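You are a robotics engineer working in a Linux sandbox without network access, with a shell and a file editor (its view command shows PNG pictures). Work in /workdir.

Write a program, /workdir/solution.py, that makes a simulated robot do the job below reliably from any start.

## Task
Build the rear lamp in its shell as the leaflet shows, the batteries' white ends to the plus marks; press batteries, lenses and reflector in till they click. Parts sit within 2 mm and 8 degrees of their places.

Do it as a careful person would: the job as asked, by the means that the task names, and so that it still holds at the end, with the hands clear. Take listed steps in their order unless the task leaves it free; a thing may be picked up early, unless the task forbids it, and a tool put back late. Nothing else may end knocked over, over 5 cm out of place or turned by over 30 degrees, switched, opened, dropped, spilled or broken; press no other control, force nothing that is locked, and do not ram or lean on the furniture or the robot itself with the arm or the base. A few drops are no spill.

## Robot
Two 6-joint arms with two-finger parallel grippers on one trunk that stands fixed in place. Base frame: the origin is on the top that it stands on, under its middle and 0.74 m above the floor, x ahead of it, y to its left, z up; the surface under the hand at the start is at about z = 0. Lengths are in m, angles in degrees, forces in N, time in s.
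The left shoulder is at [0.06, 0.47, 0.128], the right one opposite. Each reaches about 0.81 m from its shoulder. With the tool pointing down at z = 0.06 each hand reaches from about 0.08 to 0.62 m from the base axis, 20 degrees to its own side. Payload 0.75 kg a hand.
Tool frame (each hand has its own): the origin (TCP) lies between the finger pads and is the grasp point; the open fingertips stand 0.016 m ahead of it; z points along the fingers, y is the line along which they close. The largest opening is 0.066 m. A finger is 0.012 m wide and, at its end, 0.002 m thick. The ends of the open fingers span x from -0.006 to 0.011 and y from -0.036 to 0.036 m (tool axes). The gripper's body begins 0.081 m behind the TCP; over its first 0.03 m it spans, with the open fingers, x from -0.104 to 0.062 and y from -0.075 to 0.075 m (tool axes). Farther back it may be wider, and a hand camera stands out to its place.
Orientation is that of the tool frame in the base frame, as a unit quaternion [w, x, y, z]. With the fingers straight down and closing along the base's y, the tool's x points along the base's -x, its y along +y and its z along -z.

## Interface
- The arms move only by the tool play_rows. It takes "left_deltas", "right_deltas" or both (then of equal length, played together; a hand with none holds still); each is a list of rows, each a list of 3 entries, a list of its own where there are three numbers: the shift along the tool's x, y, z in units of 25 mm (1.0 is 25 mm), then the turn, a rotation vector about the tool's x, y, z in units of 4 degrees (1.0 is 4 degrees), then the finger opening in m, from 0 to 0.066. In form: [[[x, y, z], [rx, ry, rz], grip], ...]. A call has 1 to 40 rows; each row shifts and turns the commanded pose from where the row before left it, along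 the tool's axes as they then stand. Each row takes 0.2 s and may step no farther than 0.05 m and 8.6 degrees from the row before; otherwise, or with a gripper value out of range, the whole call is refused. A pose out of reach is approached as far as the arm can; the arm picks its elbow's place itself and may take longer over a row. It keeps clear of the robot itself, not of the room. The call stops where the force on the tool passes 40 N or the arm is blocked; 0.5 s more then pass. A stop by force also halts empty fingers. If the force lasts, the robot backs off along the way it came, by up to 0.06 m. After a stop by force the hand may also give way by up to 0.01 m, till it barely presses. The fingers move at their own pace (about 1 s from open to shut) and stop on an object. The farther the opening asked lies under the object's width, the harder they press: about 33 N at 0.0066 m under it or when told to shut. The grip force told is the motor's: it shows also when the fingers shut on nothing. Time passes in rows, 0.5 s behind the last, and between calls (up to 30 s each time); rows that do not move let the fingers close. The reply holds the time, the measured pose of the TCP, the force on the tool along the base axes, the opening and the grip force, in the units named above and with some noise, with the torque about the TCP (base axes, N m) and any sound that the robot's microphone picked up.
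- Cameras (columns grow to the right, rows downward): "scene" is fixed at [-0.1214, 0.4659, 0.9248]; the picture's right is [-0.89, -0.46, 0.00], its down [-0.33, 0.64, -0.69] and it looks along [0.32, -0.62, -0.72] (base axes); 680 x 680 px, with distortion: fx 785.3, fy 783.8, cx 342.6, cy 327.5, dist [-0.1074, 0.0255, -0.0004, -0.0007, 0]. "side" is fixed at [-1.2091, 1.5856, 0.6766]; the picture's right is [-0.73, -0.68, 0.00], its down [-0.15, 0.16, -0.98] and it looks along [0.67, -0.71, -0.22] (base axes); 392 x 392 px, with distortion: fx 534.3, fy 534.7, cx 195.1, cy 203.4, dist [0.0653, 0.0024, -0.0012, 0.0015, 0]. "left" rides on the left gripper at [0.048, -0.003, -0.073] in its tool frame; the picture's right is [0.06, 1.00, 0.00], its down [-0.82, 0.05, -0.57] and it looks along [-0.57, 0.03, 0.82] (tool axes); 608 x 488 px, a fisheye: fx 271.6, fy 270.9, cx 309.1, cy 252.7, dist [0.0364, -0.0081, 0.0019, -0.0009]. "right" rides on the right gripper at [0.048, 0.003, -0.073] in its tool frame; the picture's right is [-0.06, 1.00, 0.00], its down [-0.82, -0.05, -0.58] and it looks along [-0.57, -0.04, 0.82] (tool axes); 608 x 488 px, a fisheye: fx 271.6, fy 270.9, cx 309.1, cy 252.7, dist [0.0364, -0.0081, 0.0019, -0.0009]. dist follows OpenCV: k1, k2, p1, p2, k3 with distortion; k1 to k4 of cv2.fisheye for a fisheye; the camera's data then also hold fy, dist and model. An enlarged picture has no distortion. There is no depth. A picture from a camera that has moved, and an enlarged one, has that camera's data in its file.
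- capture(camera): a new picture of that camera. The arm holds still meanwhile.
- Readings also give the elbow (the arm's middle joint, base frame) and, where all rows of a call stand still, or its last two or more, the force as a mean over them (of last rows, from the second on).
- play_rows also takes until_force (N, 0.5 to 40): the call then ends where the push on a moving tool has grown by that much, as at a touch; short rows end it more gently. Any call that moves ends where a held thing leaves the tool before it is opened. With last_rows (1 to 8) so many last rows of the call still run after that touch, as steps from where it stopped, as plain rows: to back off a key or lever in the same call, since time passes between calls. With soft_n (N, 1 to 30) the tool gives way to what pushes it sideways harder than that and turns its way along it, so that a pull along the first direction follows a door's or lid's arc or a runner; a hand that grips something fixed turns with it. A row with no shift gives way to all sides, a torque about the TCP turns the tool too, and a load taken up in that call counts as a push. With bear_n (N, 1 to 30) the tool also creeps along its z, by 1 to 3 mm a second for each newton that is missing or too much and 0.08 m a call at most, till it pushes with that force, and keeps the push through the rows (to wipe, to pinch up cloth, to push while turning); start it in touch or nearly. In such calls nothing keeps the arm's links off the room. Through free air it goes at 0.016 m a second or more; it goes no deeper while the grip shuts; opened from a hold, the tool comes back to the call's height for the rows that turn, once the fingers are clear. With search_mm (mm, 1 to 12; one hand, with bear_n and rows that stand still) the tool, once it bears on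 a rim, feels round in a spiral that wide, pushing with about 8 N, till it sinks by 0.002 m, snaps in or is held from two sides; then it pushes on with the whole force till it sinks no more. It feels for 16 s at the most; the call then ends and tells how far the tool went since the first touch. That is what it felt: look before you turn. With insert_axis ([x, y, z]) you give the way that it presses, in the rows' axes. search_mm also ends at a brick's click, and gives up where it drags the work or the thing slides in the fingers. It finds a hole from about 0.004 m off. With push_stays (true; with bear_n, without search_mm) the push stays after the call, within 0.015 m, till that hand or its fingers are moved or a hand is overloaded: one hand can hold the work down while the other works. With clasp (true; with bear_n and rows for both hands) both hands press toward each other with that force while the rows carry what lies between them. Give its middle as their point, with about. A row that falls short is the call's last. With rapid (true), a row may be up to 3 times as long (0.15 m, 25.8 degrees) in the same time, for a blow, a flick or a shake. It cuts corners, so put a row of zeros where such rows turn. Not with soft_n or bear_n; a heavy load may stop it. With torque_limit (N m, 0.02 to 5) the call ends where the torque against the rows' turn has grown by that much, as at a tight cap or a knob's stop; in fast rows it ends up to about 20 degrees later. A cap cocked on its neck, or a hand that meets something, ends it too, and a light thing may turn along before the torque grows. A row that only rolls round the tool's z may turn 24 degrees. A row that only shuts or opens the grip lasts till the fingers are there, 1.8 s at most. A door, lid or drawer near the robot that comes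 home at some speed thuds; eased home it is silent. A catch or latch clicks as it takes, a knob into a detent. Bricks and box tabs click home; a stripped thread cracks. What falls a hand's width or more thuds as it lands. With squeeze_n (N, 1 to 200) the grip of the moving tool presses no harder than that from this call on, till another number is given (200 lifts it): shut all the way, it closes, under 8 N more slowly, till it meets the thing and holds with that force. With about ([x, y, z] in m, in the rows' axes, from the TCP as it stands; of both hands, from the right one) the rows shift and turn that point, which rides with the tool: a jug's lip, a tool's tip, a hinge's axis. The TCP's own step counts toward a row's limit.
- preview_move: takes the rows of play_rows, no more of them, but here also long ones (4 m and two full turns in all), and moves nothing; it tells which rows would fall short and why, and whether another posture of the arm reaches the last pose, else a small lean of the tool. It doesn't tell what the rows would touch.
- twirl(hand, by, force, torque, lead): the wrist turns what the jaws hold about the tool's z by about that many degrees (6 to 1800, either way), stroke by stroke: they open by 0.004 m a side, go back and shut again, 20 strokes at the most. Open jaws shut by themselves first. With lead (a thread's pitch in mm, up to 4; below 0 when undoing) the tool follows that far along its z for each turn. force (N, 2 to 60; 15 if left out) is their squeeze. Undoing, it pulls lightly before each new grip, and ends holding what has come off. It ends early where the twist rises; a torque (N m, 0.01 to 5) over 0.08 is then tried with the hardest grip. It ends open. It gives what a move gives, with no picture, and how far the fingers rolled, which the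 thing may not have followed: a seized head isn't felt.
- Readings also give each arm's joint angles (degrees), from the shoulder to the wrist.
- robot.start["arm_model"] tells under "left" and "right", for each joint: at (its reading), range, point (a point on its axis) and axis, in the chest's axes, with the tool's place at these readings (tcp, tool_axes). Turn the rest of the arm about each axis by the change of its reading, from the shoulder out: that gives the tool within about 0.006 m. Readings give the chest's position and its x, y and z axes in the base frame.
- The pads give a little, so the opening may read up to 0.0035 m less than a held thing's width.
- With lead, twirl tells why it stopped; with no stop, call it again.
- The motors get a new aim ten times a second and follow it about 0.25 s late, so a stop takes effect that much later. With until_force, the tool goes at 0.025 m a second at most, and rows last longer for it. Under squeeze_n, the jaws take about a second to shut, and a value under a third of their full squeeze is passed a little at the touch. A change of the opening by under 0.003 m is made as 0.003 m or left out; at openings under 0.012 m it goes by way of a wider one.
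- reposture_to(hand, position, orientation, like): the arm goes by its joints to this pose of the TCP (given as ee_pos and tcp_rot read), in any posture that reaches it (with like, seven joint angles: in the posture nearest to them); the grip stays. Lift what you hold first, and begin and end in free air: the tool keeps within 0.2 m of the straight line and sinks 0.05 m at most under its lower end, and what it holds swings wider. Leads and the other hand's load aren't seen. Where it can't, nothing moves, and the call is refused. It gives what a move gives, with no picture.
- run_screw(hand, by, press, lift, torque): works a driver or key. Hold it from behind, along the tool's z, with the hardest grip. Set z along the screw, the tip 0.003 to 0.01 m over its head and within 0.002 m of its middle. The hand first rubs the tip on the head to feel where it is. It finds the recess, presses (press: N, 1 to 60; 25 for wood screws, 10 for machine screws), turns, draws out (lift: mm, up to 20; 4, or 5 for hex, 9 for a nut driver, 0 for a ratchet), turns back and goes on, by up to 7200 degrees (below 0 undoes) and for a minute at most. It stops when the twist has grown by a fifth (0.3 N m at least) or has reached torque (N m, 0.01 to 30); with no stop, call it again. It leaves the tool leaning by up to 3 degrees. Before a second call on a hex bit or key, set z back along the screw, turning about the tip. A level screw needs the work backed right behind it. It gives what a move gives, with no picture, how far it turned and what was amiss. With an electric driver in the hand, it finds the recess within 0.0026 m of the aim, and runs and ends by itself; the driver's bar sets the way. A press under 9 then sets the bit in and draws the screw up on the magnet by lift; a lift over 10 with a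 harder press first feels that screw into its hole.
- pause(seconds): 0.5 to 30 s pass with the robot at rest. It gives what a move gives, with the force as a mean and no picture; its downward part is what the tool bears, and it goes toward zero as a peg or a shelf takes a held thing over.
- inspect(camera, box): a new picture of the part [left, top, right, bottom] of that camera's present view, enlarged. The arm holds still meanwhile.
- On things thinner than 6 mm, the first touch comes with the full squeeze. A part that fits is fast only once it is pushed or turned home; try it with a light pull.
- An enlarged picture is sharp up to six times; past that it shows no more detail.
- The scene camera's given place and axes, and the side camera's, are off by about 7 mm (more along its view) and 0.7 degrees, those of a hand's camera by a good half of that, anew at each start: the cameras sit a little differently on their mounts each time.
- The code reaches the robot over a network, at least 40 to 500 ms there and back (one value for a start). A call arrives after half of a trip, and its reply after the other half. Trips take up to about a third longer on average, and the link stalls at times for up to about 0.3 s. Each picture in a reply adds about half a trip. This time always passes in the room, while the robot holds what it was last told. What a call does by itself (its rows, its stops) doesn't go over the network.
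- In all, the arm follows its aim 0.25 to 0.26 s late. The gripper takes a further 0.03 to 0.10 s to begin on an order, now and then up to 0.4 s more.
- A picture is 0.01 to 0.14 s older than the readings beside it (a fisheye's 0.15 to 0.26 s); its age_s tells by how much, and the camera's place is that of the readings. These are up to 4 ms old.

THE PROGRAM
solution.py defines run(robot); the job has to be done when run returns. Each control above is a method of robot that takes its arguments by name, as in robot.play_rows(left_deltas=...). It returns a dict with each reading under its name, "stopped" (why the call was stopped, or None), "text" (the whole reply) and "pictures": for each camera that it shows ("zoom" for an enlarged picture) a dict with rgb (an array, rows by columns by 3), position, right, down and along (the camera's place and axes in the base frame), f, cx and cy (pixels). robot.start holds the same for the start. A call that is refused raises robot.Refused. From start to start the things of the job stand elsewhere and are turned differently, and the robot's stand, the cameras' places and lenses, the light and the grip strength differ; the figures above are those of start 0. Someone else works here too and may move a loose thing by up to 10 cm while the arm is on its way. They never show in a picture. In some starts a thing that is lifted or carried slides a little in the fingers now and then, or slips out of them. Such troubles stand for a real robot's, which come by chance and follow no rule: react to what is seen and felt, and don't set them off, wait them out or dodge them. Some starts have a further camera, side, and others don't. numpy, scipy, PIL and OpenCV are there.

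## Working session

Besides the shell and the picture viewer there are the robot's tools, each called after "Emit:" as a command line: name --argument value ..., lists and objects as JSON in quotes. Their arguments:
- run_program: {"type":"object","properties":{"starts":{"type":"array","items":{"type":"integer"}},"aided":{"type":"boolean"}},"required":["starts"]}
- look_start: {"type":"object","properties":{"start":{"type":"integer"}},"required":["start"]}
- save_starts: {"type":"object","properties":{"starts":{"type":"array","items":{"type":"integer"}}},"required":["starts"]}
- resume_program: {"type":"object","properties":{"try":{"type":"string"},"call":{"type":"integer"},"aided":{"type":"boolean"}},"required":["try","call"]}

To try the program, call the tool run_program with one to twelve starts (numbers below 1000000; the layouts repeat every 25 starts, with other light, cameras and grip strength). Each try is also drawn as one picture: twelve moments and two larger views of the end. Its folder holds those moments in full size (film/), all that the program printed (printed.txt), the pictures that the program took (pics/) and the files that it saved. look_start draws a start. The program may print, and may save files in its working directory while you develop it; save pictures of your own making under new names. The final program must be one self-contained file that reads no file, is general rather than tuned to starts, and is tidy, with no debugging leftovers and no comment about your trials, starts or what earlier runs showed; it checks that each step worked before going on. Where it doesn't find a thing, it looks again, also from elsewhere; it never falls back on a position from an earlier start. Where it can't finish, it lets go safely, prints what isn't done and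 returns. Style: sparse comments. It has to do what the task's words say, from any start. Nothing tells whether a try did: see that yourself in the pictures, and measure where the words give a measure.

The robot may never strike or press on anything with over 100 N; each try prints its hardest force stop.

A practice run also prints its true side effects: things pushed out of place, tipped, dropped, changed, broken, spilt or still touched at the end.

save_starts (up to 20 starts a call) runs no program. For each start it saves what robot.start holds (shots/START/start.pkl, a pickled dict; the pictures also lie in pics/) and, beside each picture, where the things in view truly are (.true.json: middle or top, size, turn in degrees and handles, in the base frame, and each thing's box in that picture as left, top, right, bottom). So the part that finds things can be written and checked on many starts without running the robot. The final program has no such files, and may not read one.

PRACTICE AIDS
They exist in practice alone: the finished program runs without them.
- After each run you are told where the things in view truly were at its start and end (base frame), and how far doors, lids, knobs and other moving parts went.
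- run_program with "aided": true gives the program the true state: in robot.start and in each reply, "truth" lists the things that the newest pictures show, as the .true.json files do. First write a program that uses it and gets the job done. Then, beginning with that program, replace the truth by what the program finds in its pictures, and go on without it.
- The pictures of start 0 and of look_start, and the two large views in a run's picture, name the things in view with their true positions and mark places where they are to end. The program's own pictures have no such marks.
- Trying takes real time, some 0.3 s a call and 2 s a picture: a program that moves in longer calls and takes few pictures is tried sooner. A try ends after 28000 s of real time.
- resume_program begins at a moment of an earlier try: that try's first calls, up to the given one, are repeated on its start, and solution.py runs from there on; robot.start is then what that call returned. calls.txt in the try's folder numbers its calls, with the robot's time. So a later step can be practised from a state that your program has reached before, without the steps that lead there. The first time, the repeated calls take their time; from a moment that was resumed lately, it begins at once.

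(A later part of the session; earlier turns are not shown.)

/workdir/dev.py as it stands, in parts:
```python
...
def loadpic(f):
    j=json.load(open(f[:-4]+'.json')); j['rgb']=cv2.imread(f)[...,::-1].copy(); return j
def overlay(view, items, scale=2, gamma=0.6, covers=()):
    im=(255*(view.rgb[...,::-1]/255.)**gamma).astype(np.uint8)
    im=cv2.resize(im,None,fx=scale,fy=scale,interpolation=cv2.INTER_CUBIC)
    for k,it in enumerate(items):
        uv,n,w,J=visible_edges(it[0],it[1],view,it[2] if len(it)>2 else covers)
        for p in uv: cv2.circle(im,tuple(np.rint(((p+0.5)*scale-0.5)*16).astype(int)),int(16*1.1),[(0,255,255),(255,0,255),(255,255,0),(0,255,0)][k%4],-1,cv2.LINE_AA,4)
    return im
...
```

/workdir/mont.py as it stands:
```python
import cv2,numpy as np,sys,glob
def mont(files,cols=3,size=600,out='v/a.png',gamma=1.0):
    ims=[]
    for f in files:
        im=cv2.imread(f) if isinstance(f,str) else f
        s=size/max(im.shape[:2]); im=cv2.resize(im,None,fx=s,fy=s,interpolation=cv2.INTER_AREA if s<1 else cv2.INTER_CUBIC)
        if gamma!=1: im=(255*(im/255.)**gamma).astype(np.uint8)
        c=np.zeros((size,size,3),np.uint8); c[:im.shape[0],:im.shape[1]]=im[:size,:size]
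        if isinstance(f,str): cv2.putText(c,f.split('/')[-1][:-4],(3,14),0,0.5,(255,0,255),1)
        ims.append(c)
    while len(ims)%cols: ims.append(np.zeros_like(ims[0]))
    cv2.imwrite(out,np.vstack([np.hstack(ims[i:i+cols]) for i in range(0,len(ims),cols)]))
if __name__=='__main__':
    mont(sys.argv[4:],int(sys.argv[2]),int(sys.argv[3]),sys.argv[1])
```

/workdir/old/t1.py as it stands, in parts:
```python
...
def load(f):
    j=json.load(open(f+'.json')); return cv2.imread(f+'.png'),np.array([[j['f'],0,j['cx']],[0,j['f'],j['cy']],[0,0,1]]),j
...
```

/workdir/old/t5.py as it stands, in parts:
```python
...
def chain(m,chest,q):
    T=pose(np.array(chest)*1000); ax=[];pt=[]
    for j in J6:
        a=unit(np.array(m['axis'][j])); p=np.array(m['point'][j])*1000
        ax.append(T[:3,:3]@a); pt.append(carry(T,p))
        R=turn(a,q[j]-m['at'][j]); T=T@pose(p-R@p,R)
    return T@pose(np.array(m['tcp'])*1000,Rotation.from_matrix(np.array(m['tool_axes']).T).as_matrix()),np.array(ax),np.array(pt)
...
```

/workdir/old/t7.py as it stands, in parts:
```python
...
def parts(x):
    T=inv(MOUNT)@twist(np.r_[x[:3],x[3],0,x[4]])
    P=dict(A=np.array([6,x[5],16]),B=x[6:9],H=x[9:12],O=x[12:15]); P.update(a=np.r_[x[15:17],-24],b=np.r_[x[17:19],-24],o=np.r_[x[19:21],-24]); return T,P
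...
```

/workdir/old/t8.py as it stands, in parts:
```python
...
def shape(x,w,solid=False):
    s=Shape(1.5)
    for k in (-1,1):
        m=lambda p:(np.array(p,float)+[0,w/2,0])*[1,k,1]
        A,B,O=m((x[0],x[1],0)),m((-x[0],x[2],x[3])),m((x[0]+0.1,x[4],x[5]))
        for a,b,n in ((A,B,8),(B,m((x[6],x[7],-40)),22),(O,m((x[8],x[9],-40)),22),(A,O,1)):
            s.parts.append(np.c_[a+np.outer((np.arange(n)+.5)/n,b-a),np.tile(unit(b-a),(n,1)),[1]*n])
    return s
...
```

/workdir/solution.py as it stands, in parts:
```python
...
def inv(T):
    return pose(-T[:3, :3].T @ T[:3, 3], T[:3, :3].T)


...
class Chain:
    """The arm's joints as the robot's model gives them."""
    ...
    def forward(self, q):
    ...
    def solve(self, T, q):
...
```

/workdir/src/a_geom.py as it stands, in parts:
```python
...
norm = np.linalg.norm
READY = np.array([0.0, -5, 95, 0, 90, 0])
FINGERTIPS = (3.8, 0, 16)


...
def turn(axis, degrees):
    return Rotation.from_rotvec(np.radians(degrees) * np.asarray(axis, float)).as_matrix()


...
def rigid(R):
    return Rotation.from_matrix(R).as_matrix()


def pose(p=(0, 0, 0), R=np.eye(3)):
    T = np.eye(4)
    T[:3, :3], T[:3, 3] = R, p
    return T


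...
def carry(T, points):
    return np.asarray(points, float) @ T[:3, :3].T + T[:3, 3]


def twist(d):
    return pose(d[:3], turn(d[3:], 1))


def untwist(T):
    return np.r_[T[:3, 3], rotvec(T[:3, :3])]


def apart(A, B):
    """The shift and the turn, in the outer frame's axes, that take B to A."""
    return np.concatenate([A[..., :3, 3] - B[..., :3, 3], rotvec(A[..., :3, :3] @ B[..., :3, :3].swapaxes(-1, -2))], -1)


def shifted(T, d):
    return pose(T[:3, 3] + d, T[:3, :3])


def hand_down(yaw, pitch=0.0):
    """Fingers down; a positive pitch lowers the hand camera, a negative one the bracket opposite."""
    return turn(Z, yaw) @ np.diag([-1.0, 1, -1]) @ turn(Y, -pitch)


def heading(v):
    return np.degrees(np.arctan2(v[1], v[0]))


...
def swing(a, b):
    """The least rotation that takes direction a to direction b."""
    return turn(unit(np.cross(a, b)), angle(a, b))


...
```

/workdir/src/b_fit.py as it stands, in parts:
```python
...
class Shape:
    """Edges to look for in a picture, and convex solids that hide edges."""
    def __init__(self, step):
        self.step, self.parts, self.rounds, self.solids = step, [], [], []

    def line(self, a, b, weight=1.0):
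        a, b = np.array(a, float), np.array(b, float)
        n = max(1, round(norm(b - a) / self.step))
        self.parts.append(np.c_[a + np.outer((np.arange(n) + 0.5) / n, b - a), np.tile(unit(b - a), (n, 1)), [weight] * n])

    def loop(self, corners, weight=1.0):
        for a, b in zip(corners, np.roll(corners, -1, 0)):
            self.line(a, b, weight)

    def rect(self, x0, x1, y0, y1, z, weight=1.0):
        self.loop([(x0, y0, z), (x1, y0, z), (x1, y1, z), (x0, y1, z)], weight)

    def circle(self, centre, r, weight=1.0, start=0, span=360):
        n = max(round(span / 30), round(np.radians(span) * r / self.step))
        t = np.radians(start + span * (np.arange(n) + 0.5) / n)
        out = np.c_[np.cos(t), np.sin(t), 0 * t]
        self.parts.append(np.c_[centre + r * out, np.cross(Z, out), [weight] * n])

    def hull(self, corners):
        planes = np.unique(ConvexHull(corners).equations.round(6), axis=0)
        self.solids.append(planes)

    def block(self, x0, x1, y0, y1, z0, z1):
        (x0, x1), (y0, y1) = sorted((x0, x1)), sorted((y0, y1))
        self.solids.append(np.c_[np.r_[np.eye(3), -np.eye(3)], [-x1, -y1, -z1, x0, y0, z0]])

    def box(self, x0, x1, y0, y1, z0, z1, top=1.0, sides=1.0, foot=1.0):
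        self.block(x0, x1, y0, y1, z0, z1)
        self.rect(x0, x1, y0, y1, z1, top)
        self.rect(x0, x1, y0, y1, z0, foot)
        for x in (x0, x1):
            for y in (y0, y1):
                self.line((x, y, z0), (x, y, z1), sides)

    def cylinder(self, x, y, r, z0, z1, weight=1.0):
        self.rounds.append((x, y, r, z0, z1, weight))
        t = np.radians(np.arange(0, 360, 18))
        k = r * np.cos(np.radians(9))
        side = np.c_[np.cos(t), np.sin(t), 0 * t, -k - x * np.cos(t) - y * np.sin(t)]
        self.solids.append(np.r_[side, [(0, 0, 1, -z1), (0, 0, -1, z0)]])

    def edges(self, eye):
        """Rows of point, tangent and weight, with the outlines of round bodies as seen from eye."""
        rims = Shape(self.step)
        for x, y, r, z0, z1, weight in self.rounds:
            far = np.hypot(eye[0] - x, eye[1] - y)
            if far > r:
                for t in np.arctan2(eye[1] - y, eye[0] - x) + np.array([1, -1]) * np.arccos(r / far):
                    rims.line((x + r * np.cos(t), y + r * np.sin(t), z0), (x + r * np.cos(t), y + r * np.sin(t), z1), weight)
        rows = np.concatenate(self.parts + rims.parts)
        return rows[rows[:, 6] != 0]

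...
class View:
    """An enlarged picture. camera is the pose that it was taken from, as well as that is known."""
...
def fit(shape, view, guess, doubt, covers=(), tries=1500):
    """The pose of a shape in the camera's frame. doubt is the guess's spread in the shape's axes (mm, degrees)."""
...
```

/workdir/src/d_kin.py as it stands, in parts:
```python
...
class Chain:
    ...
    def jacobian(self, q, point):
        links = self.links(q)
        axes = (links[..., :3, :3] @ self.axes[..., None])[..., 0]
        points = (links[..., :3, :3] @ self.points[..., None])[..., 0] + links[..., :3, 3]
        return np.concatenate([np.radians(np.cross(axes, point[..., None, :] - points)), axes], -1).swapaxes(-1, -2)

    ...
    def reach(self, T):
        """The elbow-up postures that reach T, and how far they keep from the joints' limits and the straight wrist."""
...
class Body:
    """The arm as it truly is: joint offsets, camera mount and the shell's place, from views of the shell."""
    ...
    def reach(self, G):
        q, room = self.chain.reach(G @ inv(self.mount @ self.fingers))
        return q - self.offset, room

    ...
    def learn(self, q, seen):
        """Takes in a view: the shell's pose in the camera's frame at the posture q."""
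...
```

View /workdir/v/a.png

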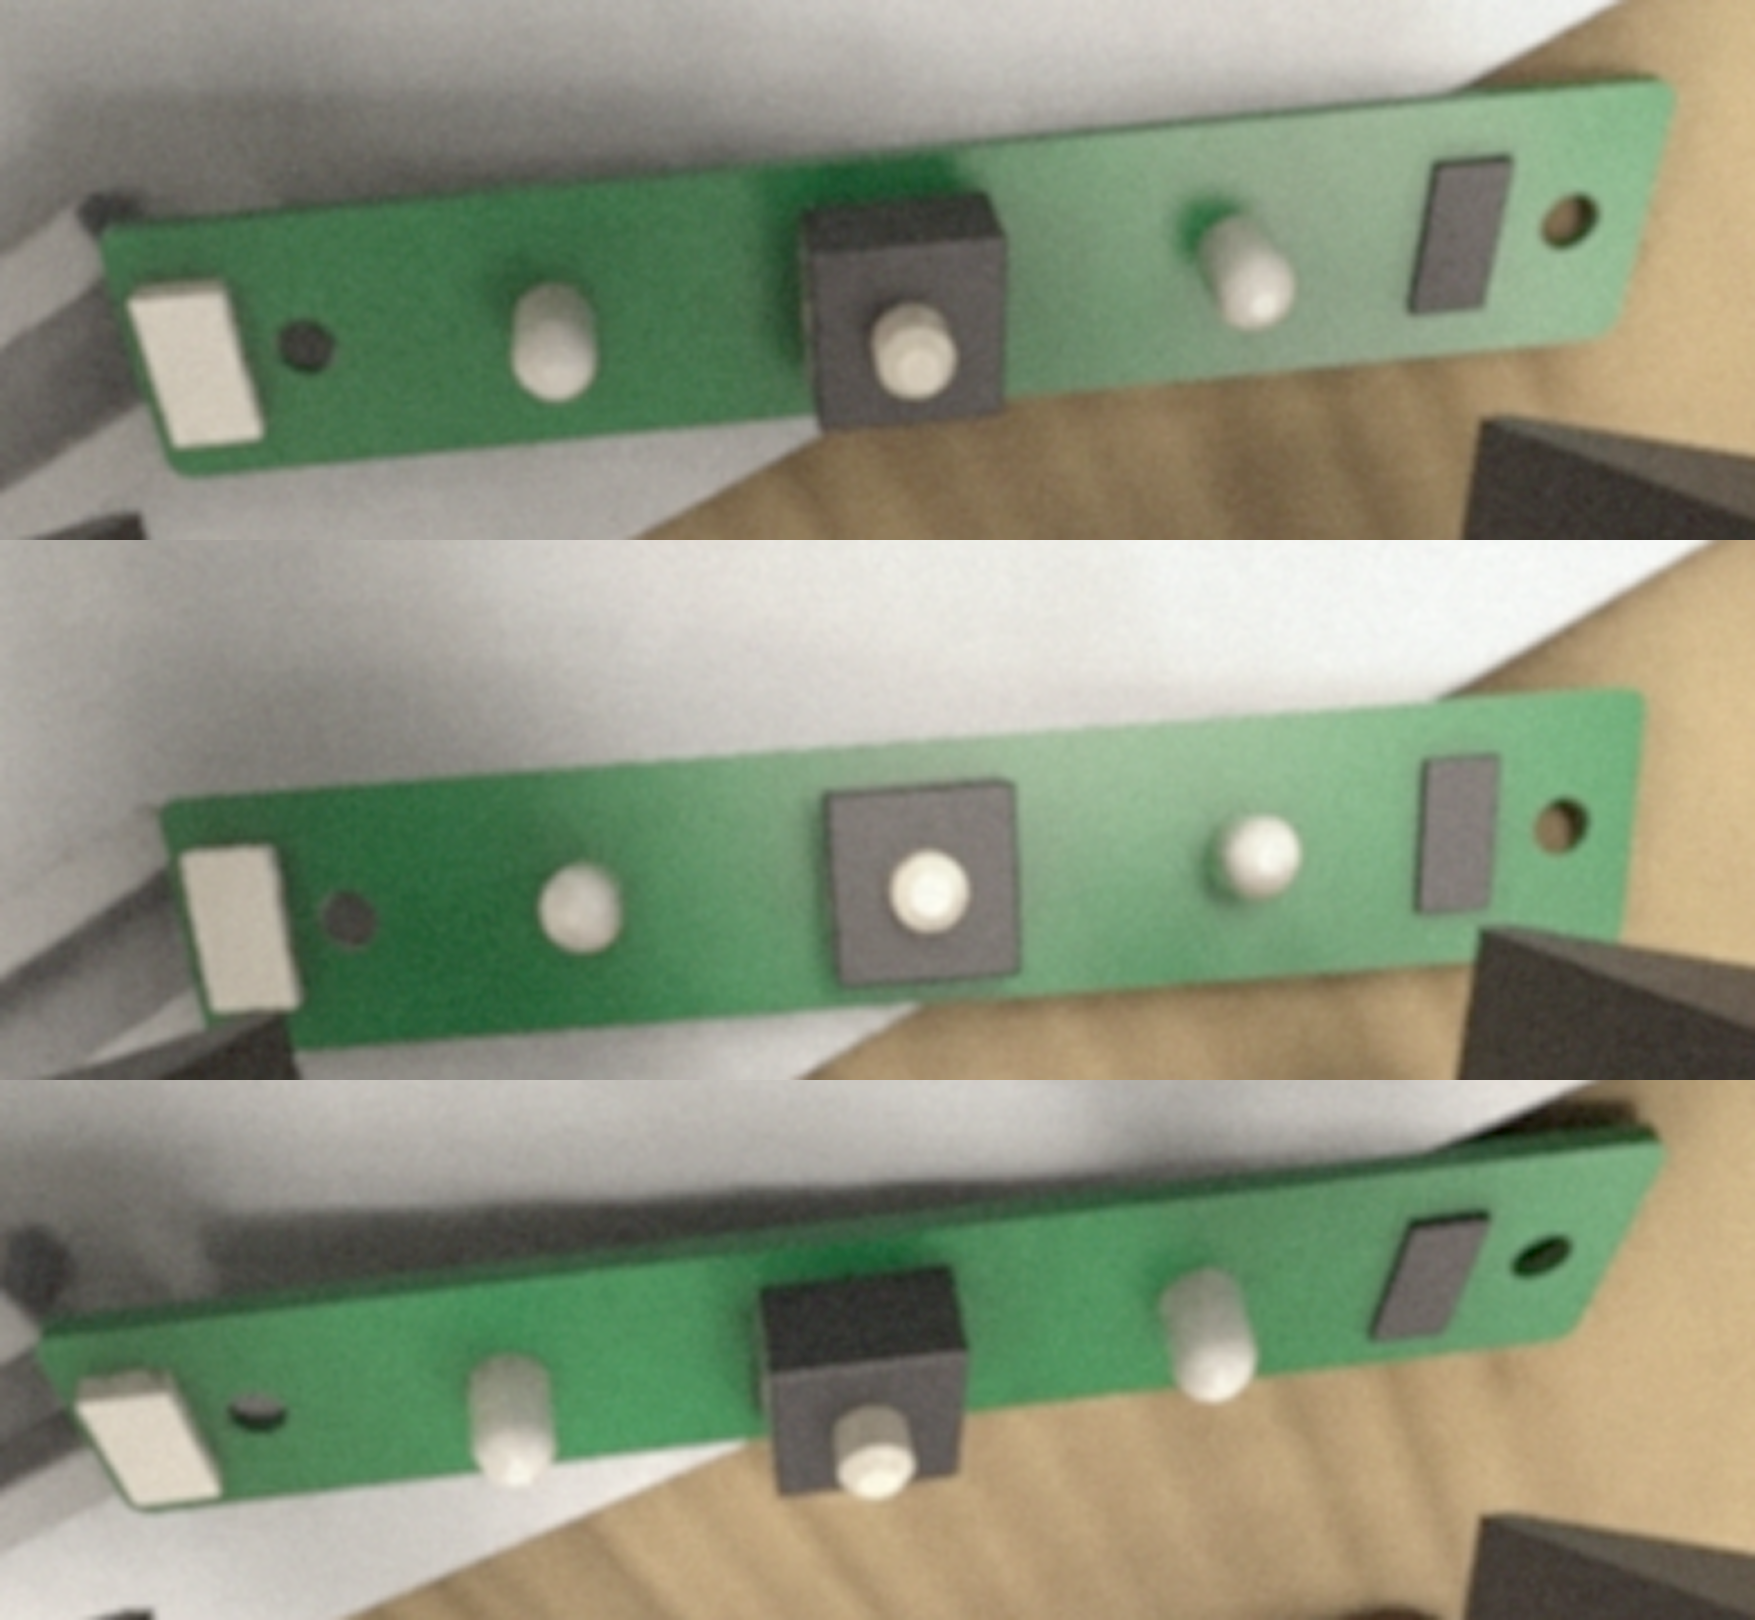

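```bash
cd /workdir; python3 - <<'E'
s=open('/workdir/src/b_fit.py').read()
s=s.replace("self.step, self.parts, self.rounds, self.solids = step, [], [], []","self.step, self.parts, self.rounds, self.domes, self.solids = step, [], [], [], []")
s=s.replace('''        rows = np.concatenate(self.parts + rims.parts)
''','''        for centre, r in self.domes:
            R = swing(Z, eye - centre)
            rims.circle((0, 0, 0), r)
            rows = rims.parts[-1]
            rows[:, :3], rows[:, 3:6] = centre + rows[:, :3] @ R.T, rows[:, 3:6] @ R.T
            rows[:, 6] = rows[:, 2] > centre[2]
        rows = np.concatenate(self.parts + rims.parts)
''')
open('/workdir/src/b_fit.py','w').write(s)
E
cat > pm.py <<'E'
class D(dict):
    __getattr__=dict.__getitem__
PAR={}
PAR['board']=dict(L=49,W=8.5,t=1.6,sw=5.7,sz=8,sr=2.4,st=12.4,sc=1.5,sT=13.4,lx=22,lr=2.5,lz=7.5,c0=33.5,c1=38.5,cw=5,cz=2.8,k0=-48,k1=-42,kw=5,kz=4,ha=-37,hb=43,hr=1.7)
def m_board(p):
    p=D(p); s=Shape(1.5)
    s.box(-p.L,p.L,-p.W,p.W,0,p.t,1,0,0.5)
    s.box(-p.sw,p.sw,-p.sw,p.sw,p.t,p.sz,2,1,1)
    s.cylinder(0,0,p.sr,p.sz,p.st); s.circle((0,0,p.st),p.sr,0.7); s.circle((0,0,p.sz),p.sr,0.7)
    for k in (-1,1):
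        s.cylinder(k*p.lx,0,p.lr,p.t,p.lz); s.circle((k*p.lx,0,p.t),p.lr); s.domes.append((np.array([k*p.lx,0,p.lz]),p.lr))
    s.box(p.c0,p.c1,-p.cw,p.cw,p.t,p.cz,1.5,0,0.3); s.box(p.k0,p.k1,-p.kw,p.kw,p.t,p.kz,1.5,0,0.5)
    for x in (p.ha,p.hb): s.circle((x,0,p.t),p.hr,1.5)
    return s
PAR['cup']=dict(R=7,H=10,r=6.3,h=2.6,hz=2)
def m_cup(p):
    p=D(p); s=Shape(0.8)
    s.cylinder(0,0,p.R,0,p.H,0.5); s.circle((0,0,p.H),p.R); s.circle((0,0,p.H),p.r); s.circle((0,0,0),p.R,0.5)
    return s
PAR['button']=dict(R=6,H=12,r=4.8,c=10.8)
def m_button(p):
    p=D(p); s=Shape(0.8)
    s.cylinder(0,0,p.R,0,p.c); s.circle((0,0,p.c),p.R); s.circle((0,0,p.H),p.r); s.circle((0,0,0),p.R)
    return s
PAR['battery']=dict(R=5.2,L=22,w=12,c=0.5)
def m_battery(p):
    p=D(p); s=Shape(1.0)
    s.cylinder(0,0,p.R,-p.L+p.c,p.L-p.c)
    for z in (-p.L+p.c,p.L-p.c,p.w): s.circle((0,0,z),p.R,2)
    return s
PAR['lens']=dict(L=54.5,W=12,H=22,r=6.3)
def m_lens(p):
    p=D(p); s=Shape(2)
    s.box(-p.L,p.L,-p.W,p.W,0,p.H,1,1,1)
    if p.r: s.circle((0,0,p.H),p.r,2)
    return s
PAR['reflector']=dict(L=54.5,W=12,H=22,r=0); m_reflector=m_lens
PAR['side']=dict(L=19.5,T=3,H=11,ta=1.5,tz=1.5,tx=1.5,ba=1.5,bz=1.5,bx=1.5)
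def m_side(p):
    p=D(p); s=Shape(1.2)
    rings=[(p.L-p.bx,p.T-p.ba,-p.H),(p.L,p.T,-p.H+p.bz),(p.L,p.T,p.H-p.tz),(p.L-p.tx,p.T-p.ta,p.H)]
    C=np.array([[(i*x,j*y,z) for i,j in ((1,1),(-1,1),(-1,-1),(1,-1))] for x,y,z in rings])
    for c in C: s.loop(c)
    for a,b in zip(C[:-1].reshape(-1,3),C[1:].reshape(-1,3)): s.line(a,b)
    s.hull(C.reshape(-1,3))
    return s
E
cat > u2.py <<'E'
exec(open('dev.py').read()); exec(open('pm.py').read())
cams=pickle.load(open('cams003.pkl','rb'))
off=np.array([3.6,-2.7,1])
jobs={'board':([14,18,23],pose((253,-12,6),turn(Z,154)@turn(Y,11))),
'lens':([28],pose((385,-80,4),turn(Z,-17))),'reflector':([33],pose((146,-240,0),turn(Z,-67))),
'side':([37,43,48],pose((297,-357,7),turn(Z,6)@turn(X,90))),'battery':([53],pose((353,-329,9),turn(Z,-89)@turn(Y,90))),
'cup':([57,62],pose((438,-322,4))),'button':([71,76],pose((76,-182,0)))}
ims=[]
for k,(ns,P) in jobs.items():
    sh=globals()['m_'+k](PAR[k]); P=shifted(P,off)
    for n in ns:
        v=View(loadpic(f'runs/003_start0/pics/{n:03d}_zoom.png')); g=inv(cams[n])@P
        d=(3,3,3,3,3,3) if k not in('cup','button') else (2,2,2,1,1,.01)
        f=fit(sh,v,g,d,tries=4000); print(k,n,round(f.score,2),untwist(cams[n]@f.T)[:3],untwist(inv(g)@f.T))
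        ims.append(overlay(v,[(sh,f.T)],1))
mont(ims,5,400)
E
python3 u2.py
```

```text
board 14 0.52 [258.51 -15.17   4.93] [-1.5  -0.41 -2.4   7.99 -5.1  -0.07]
board 18 0.6 [258.38 -14.79   6.08] [-1.43 -0.7  -1.21  6.3  -5.59 -0.03]
board 23 0.59 [258.25 -15.18   4.83] [-1.25 -0.29 -2.45  8.76 -5.65  0.77]
lens 28 0.49 [388.9  -81.76  -3.18] [ 0.01  0.99 -8.18 -0.8   1.5   0.02]
reflector 33 0.68 [ 149.97 -240.69   -6.33] [-1.71  1.13 -7.33  0.76 -1.12 -0.56]
side 37 0.56 [ 300.97 -359.58    7.49] [ 0.38 -0.51 -0.08 -0.98 -0.8  -0.03]
side 43 0.66 [ 299.58 -359.11    7.17] [-0.95 -0.83 -0.7   0.78 -0.64 -0.53]
side 48 0.56 [ 300.14 -357.77    7.27] [-0.26 -0.73 -1.97  0.23 -0.75  0.16]
battery 53 0.47 [ 356.09 -331.26    6.01] [ 3.99 -0.5  -0.45  0.79 -0.91  0.  ]
cup 57 0.35 [ 438.56 -325.53    7.03] [-3.04 -0.83  2.03 -0.68 -0.53 -0.  ]
cup 62 0.26 [ 441.93 -325.38    9.3 ] [ 0.33 -0.68  4.3  -0.02  0.05  0.  ]
button 71 0.27 [  80.38 -183.09    2.01] [0.78 1.61 1.01 0.49 0.03 0.  ]
button 76 0.45 [  80.58 -180.95   -4.71] [ 0.98  3.75 -5.71  0.31 -0.25  0.  ]
```

View /workdir/v/a.png

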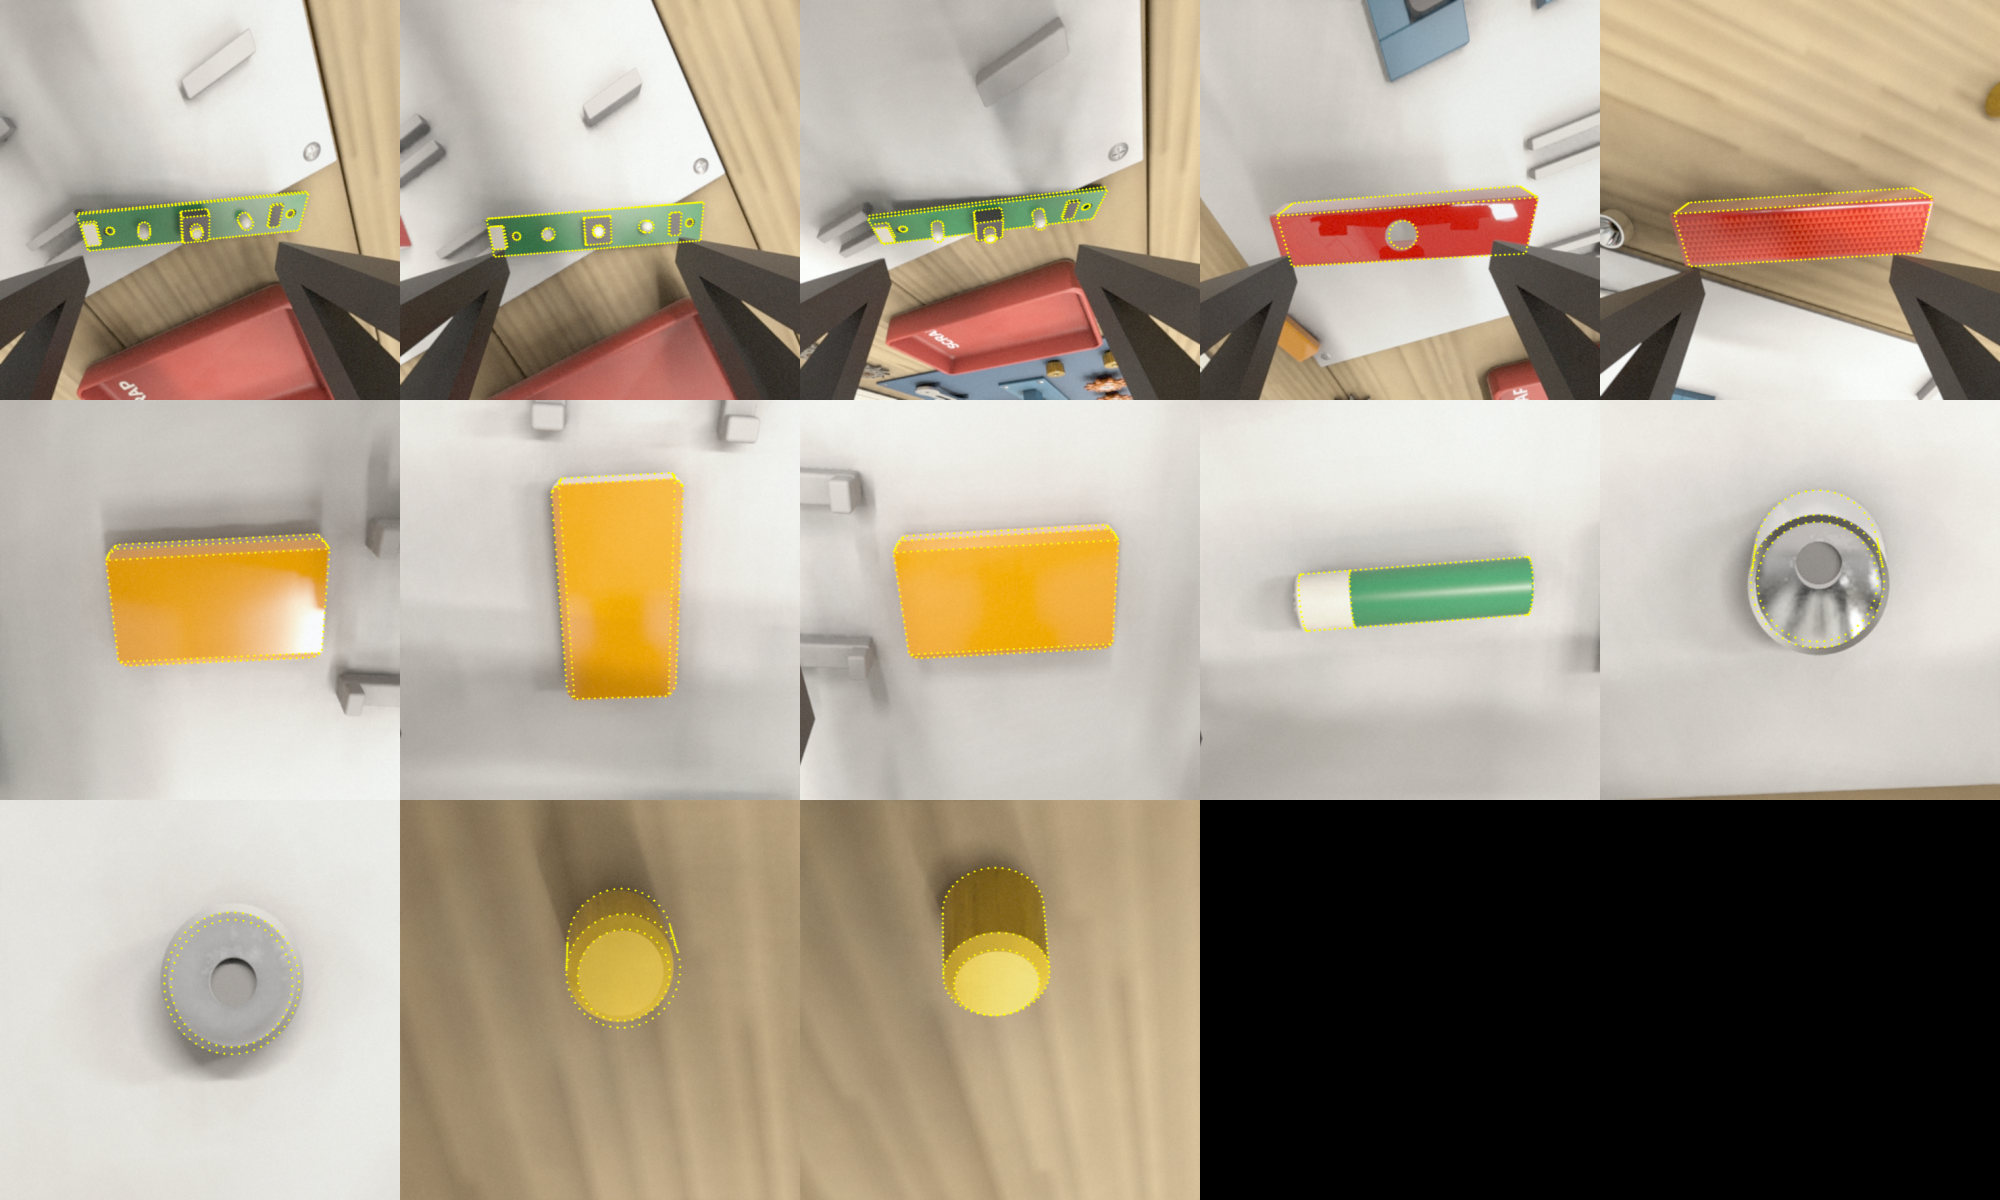

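```bash
cd /workdir; cat > src/c_models.py <<'E'


# ---------------------------------------------------------------- the shell, the fingers and the parts

def shell_shape():
    """The shell in its fixture; the origin is on the mat under its middle."""
    s = Shape(2.5)
    for i in (-1, 1):
        s.line((i * 29, -64, RIM), (i * 29, 64, RIM))
        s.line((-25, i * 68, RIM), (25, i * 68, RIM))
        s.line((i * 29, -45, 0), (i * 29, 45, 0))
        s.line((-12, i * 68, 0), (12, i * 68, 0))
        s.rect(i * 1.6, i * 25.9, -55, 55, RIM)
        s.rect(i * 1.6, i * 25.9, -55, 55, FLOOR, 0.3)
        s.rect(-19.8, 19.8, i * 58.2, i * 65, RIM)
        s.block(i * 25.9, i * 29, -66, 66, 0, RIM)
        s.block(-27, 27, i * 65, i * 68, 0, RIM)
        s.block(-29, 29, i * 55, i * 58.2, 0, RIM)
        for j in (-1, 1):
            s.circle((i * 25, j * 64, RIM), 4, 1, heading((i, j)) - 45, 90)
            corners = np.array([(29, 45, 0), (41, 45, 0), (41, 80, 0), (12, 80, 0), (12, 68.5, 0)]) * (i, j, 1)
            for a, b in zip(corners, corners[1:]):
                s.line(a + 6 * Z, b + 6 * Z)
                s.line(a, b, 0.5)
            for a in corners:
                s.line(a, a + 6 * Z, 0.5)
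            s.block(i * 29, i * 41, j * 45, j * 80, 0, 6)
            s.block(i * 12, i * 41, j * 68.5, j * 80, 0, 6)
    for y, half in ((-48.7, 1.5), (0, 1.8), (48.7, 1.5)):
        s.box(-POCKET - 4.1, -POCKET + 4.1, y - half, y + half, FLOOR, 14, 1, 0, 0)
    s.block(-1.6, 1.6, -55, 55, 0, RIM)
    s.block(-29, 29, -66, 66, 0, FLOOR)
    for y in (-37, 43):
        s.circle((POCKET, y, 8), 3.3, 0.5)
    return s


def finger_corners(opening, back):
    """Both fingers' cross sections that far behind their tips, in the grip's frame."""
    corners = FINGER_TIP + FINGER_TAPER * back + (0, opening / 2, 0)
    return np.array([corners, corners * (1, -1, 1)])


def finger_edges(opening):
    s = Shape(1.5)
    for k in (-1, 1):
        a, b, back, outer, front = (np.array([(5.15, -0.09, 0), (-5.15, -0.2, -0.47), (-19.4, 3.83, -40),
                                              (5.25, 3.32, -3.54), (12.76, 19.45, -40)]) + (0, opening / 2, 0)) * (1, k, 1)
        for ends in ((a, b), (b, back), (outer, front)):
            s.line(*ends)
    return s


def finger_solids(opening):
    s = Shape(1)
    for tip, root in zip(finger_corners(opening, 0), finger_corners(opening, 70)):
        s.hull(np.r_[tip, root])
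    return s
E
cat > src/e_arm.py <<'E'


# ---------------------------------------------------------------- moving

class Trouble(Exception):
    """A step did not work."""


class Arm:
    """The right arm. Poses are those of the grip, the point between the fingertips."""

    def __init__(self, robot):
        self.robot, self.chain = robot, Chain(robot.start, 'right')
        self.take(robot.start)
        self.aim, self.opening = self.q - SAG, 66.0
        self.lens = robot.start['pictures']['right']
        self.body = Body(self.chain, inv(self.tool) @ camera_pose(self.lens))

    def take(self, reply):
        w, x, y, z = reply['right_tcp_rot']
        self.tool = pose(1000 * np.array(reply['right_ee_pos']), Rotation.from_quat([x, y, z, w]).as_matrix())
        q = np.array(reply['right_joint angles'])[self.chain.used]
        T = self.chain.forward(q)
        J = self.chain.jacobian(q, T[:3, 3])
        self.q = q + np.linalg.solve(J.T @ J + 2 * np.eye(6), J.T @ apart(self.tool, T))
        self.width, self.reply = 1000 * reply['right_width'], reply

    @property
    def grip(self):
        return self.body.grip(self.q)

    def play(self, aims, free=True, **how):
        """Commands these postures, one a row. In free air the joints stay within their play of the aim."""
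        tools = self.chain.forward(np.r_[[self.aim], aims])
        steps = [untwist(inv(a) @ b) for a, b in zip(tools, tools[1:])]
        rows = [[(d[:3] / 25).tolist(), (d[3:] / 4).tolist(), self.opening / 1000] for d in steps]
        for first in range(0, len(rows), 40):
            self.take(self.robot.play_rows(right_deltas=rows[first:first + 40], **how))
            if self.reply['stopped']:
                self.aim = self.q - SAG
                return self.reply['stopped']
        self.aim = aims[-1]
        if free:
            self.aim = np.clip(self.aim, self.q - SAG - PLAY, self.q - SAG + PLAY)
        return None

    def follow(self, postures, stride=25.0, **how):
        """Moves through these postures in rows of at most that stride."""
        path = np.r_[[self.aim], np.array(postures) - SAG]
        path[-1] += PLAY * np.clip((path[-1] - path[-2]) / PLAY, -1, 1)
        tools = self.chain.forward(path)
        steps = apart(tools[1:], tools[:-1])
        rows = np.maximum(norm(steps[:, :3], axis=1) / stride, norm(steps[:, 3:], axis=1) / min(6.5, stride))
        marks = np.r_[0, np.cumsum(rows + 1e-6)]
        at = np.linspace(0, marks[-1], int(np.ceil(marks[-1])) + 1)[1:]
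        return self.play(np.array([np.interp(at, marks, joint) for joint in path.T]).T, **how)

    def line(self, G, q=None):
        """The postures along the straight way to G."""
        q = self.q if q is None else q
        start = self.body.grip(q)
        d = apart(G, start)
        count = int(max(norm(d[:3]) / 12, norm(d[3:]) / 5)) + 1
        postures = []
        for share in np.arange(1, count + 1) / count:
            q, reached = self.body.solve(pose(start[:3, 3] + share * d[:3], turn(d[3:], share) @ start[:3, :3]), q)
            if not reached:
                raise Trouble('out of reach')
            postures.append(q)
        return postures

    def settle(self, G, within=0.3, rounds=8):
        """Brings the grip to G in spite of the joints' friction."""
        goal = self.line(G)[-1]
        for _ in range(rounds):
            miss = apart(G, self.grip)
            if norm(miss[:3]) < within and norm(miss[3:]) < 1.5 * within:
                return True
            step, slack = goal - self.q, self.aim + SAG - self.q
            way = np.sign(step) * (abs(step) > FINE)
            step = abs(way) * step + way * np.maximum(0.8 * PLAY - way * slack, 0)
            count = int(np.clip(norm(miss[:3]) / 2, 2, 20))
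            self.play(self.aim + np.outer(np.arange(1, count + 1) / count, step))
        return False

    def open(self, opening, **how):
        self.opening = float(np.clip(opening, 0, 66))
        self.play([self.aim], free=False, **how)

    def look(self, points, least=60):
        """An enlarged picture of the hand camera that holds these points."""
        camera = self.body.camera(self.q)
        seen = carry(inv(camera), points)
        seen = np.clip(seen[:, :2] / np.maximum(seen[:, 2:], 1), -1.2, 1.2)
        want = (seen.min(0) + seen.max(0)) / 2 + np.array([[-0.5], [0.5]]) * max(np.ptp(seen, axis=0).max(), 0.38)
        box = np.arctan(want)
        for _ in range(30):
            corners = np.array([(x, y) for x in box[:, 0] for y in box[:, 1]])
            r = norm(corners, axis=1, keepdims=True) + 1e-9
            corners *= np.tan(np.minimum(r, 1.3)) / r
            box += 0.4 * (np.arctan(want) - np.arctan([corners.min(0), corners.max(0)]))
        box = np.clip(box * self.lens['f'] + (self.lens['cx'], self.lens['cy']), 0, self.lens['rgb'].shape[1::-1])
        picture = self.robot.inspect(camera='right', box=np.rint(box).astype(int).ravel().tolist())['pictures']['zoom']
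        return View(picture, camera)
E
python3 - <<'E'
s=open('/workdir/src/a_geom.py').read()
s=s.replace("FINGERTIPS = (3.8, 0, 16)\n","""PLAY = np.array([0.2, 0.75, 0.3, 0.4, 0.25, 0.4])
SAG = np.array([0, 0.7, 0, -0.5, 0.25, 0])
FINE = np.array([0.02, 0.025, 0.025, 0.04, 0.04, 0.12])

FINGERTIPS = (3.8, 0, 16)
FINGER_TIP = np.array([(5.15, -0.1, 0), (-5.15, -0.1, 0), (-5.15, 1.5, 0), (5.15, 1.5, 0)])
FINGER_TAPER = np.array([(0.22, 0.075, -1), (-0.36, 0.095, -1), (-0.36, 0.36, -1), (0.21, 0.42, -1)])
CAMERA = np.array([44.0, 0, -88.5])

RIM, FLOOR, POCKET = 10.0, 2.3, 13.75
""")
s=s.replace("def hand_down(","""def camera_pose(picture):
    return pose(1000 * np.array(picture['position']), rigid(np.array([picture[k] for k in ('right', 'down', 'along')]).T))


def around(point, radius):
    return point + radius * np.r_[np.eye(3), -np.eye(3)]


def hand_down(""")
open('/workdir/src/a_geom.py','w').write(s)
E
cat > x1.py <<'E'

import pickle
def gaze(point, dist, yaw, pitch, gam=8):
    R = hand_down(yaw, pitch)
    return pose(point - R @ (CAMERA + dist * np.array([-np.sin(np.radians(gam)), 0, np.cos(np.radians(gam))])), R)
def run(robot):
    a = Arm(robot); B = a.body; sh = shell_shape(); T = robot.start['truth']; log = []
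    def go(G):
        q, room = B.reach(G)
        if room < 3: return False
        pts = carry(G, [(-130, 0, -166), (-108, 0, -127), (62, 0, -97), (0, 75, -110), (0, -75, -110)])
        if (pts[:, 0] - 0.5 * pts[:, 2]).max() > 470 or pts[:, 2].min() < 35 or norm(pts[:, :2] - (60, -470), axis=1).min() < 110: return False
        up = B.reach(shifted(G, Z * max(0, 80 - G[2, 3])))[0]
        path = a.line(shifted(a.grip, Z * max(0.1, 80 - a.grip[2, 3])))
        path += list(np.linspace(path[-1], up, 20)[1:]) + [q]
        st = a.follow(path)
        if st: print('stopped', st)
        log.append(('go', q, a.q, a.aim)); return True
    B.shell = B.first_shell = pose((330, -210, 4))
    for i, (yaw, pitch) in enumerate([(0, 10), (0, -15), (-60, 20), (-100, 0), (50, 25), (90, -15), (140, 10), (190, 0)]):
        if not go(gaze(B.shell[:3, 3], 170, yaw, pitch)): print('skip', yaw); continue
        v = a.look(carry(B.shell, [(x, y, 5) for x in (-45, 45) for y in (-84, 84)]))
        g = inv(v.camera) @ B.shell
        f = fit(sh, v, g, (7, 7, 5, 3, 3, 3) if i < 3 else (3, 3, 3, 1.5, 1.5, 1.5), [(finger_solids(66), B.fingers, 2)], 3000)
        print(i, round(f.score, 2), untwist(inv(g) @ f.T).round(1))
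        if f.score > 0.5: B.learn(a.q, f.T)
    views = []
    rng = np.random.default_rng(1)
    names = [('circuit board', 55), ('lamp lens', 62), ('reflector', 62), ('side lens', 28), ('battery', 28), ('mirror cup', 16), ('lamp button', 16)]
    for name, r in names:
        c = [t for t in T if t['name'] == name]
        if not c: continue
        t = min(c, key=lambda t: np.hypot(t['centre'][0] - 0.3, t['centre'][1] + 0.25))
        p = carry(B.shell, 1000 * np.array(t['centre']) - (330, -210, 4))
        for yaw, pitch in [(-90, 10), (-30, 35), (20, 0), (70, 40), (120, 15), (180, 35)]:
            if go(gaze(p, 150 if r > 30 else 125, yaw, pitch)):
                v = a.look(around(p, r + 3)); views.append((t, p, a.q, v.camera, dict(rgb=v.rgb, f=v.f, cx=v.centre[0], cy=v.centre[1])))
    G = pose(carry(B.shell, (13, 0, 45)), hand_down(90)); go(G)
    for k in range(14):
        G2 = G @ twist(rng.normal(size=6) * [1, 1, 1, .2, .2, .3]); n = 0; tr = []
        while n < 8:
            q0, a0 = a.q, a.aim
            ok = a.settle(G2, 0.25, 1); tr.append(round(norm(apart(G2, a.grip)[:3]), 2)); n += 1
            if ok: break
            log.append(('fine', a.line(G2)[-1], q0, a0, a.q, a.aim))
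        print(tr)
    pickle.dump((views, log, B.offset, B.mount, B.shell), open('parts.pkl', 'wb'))
E
cat src/*.py x1.py > solution.py; python3 -c "import solution"
```

```text
(no output)
```

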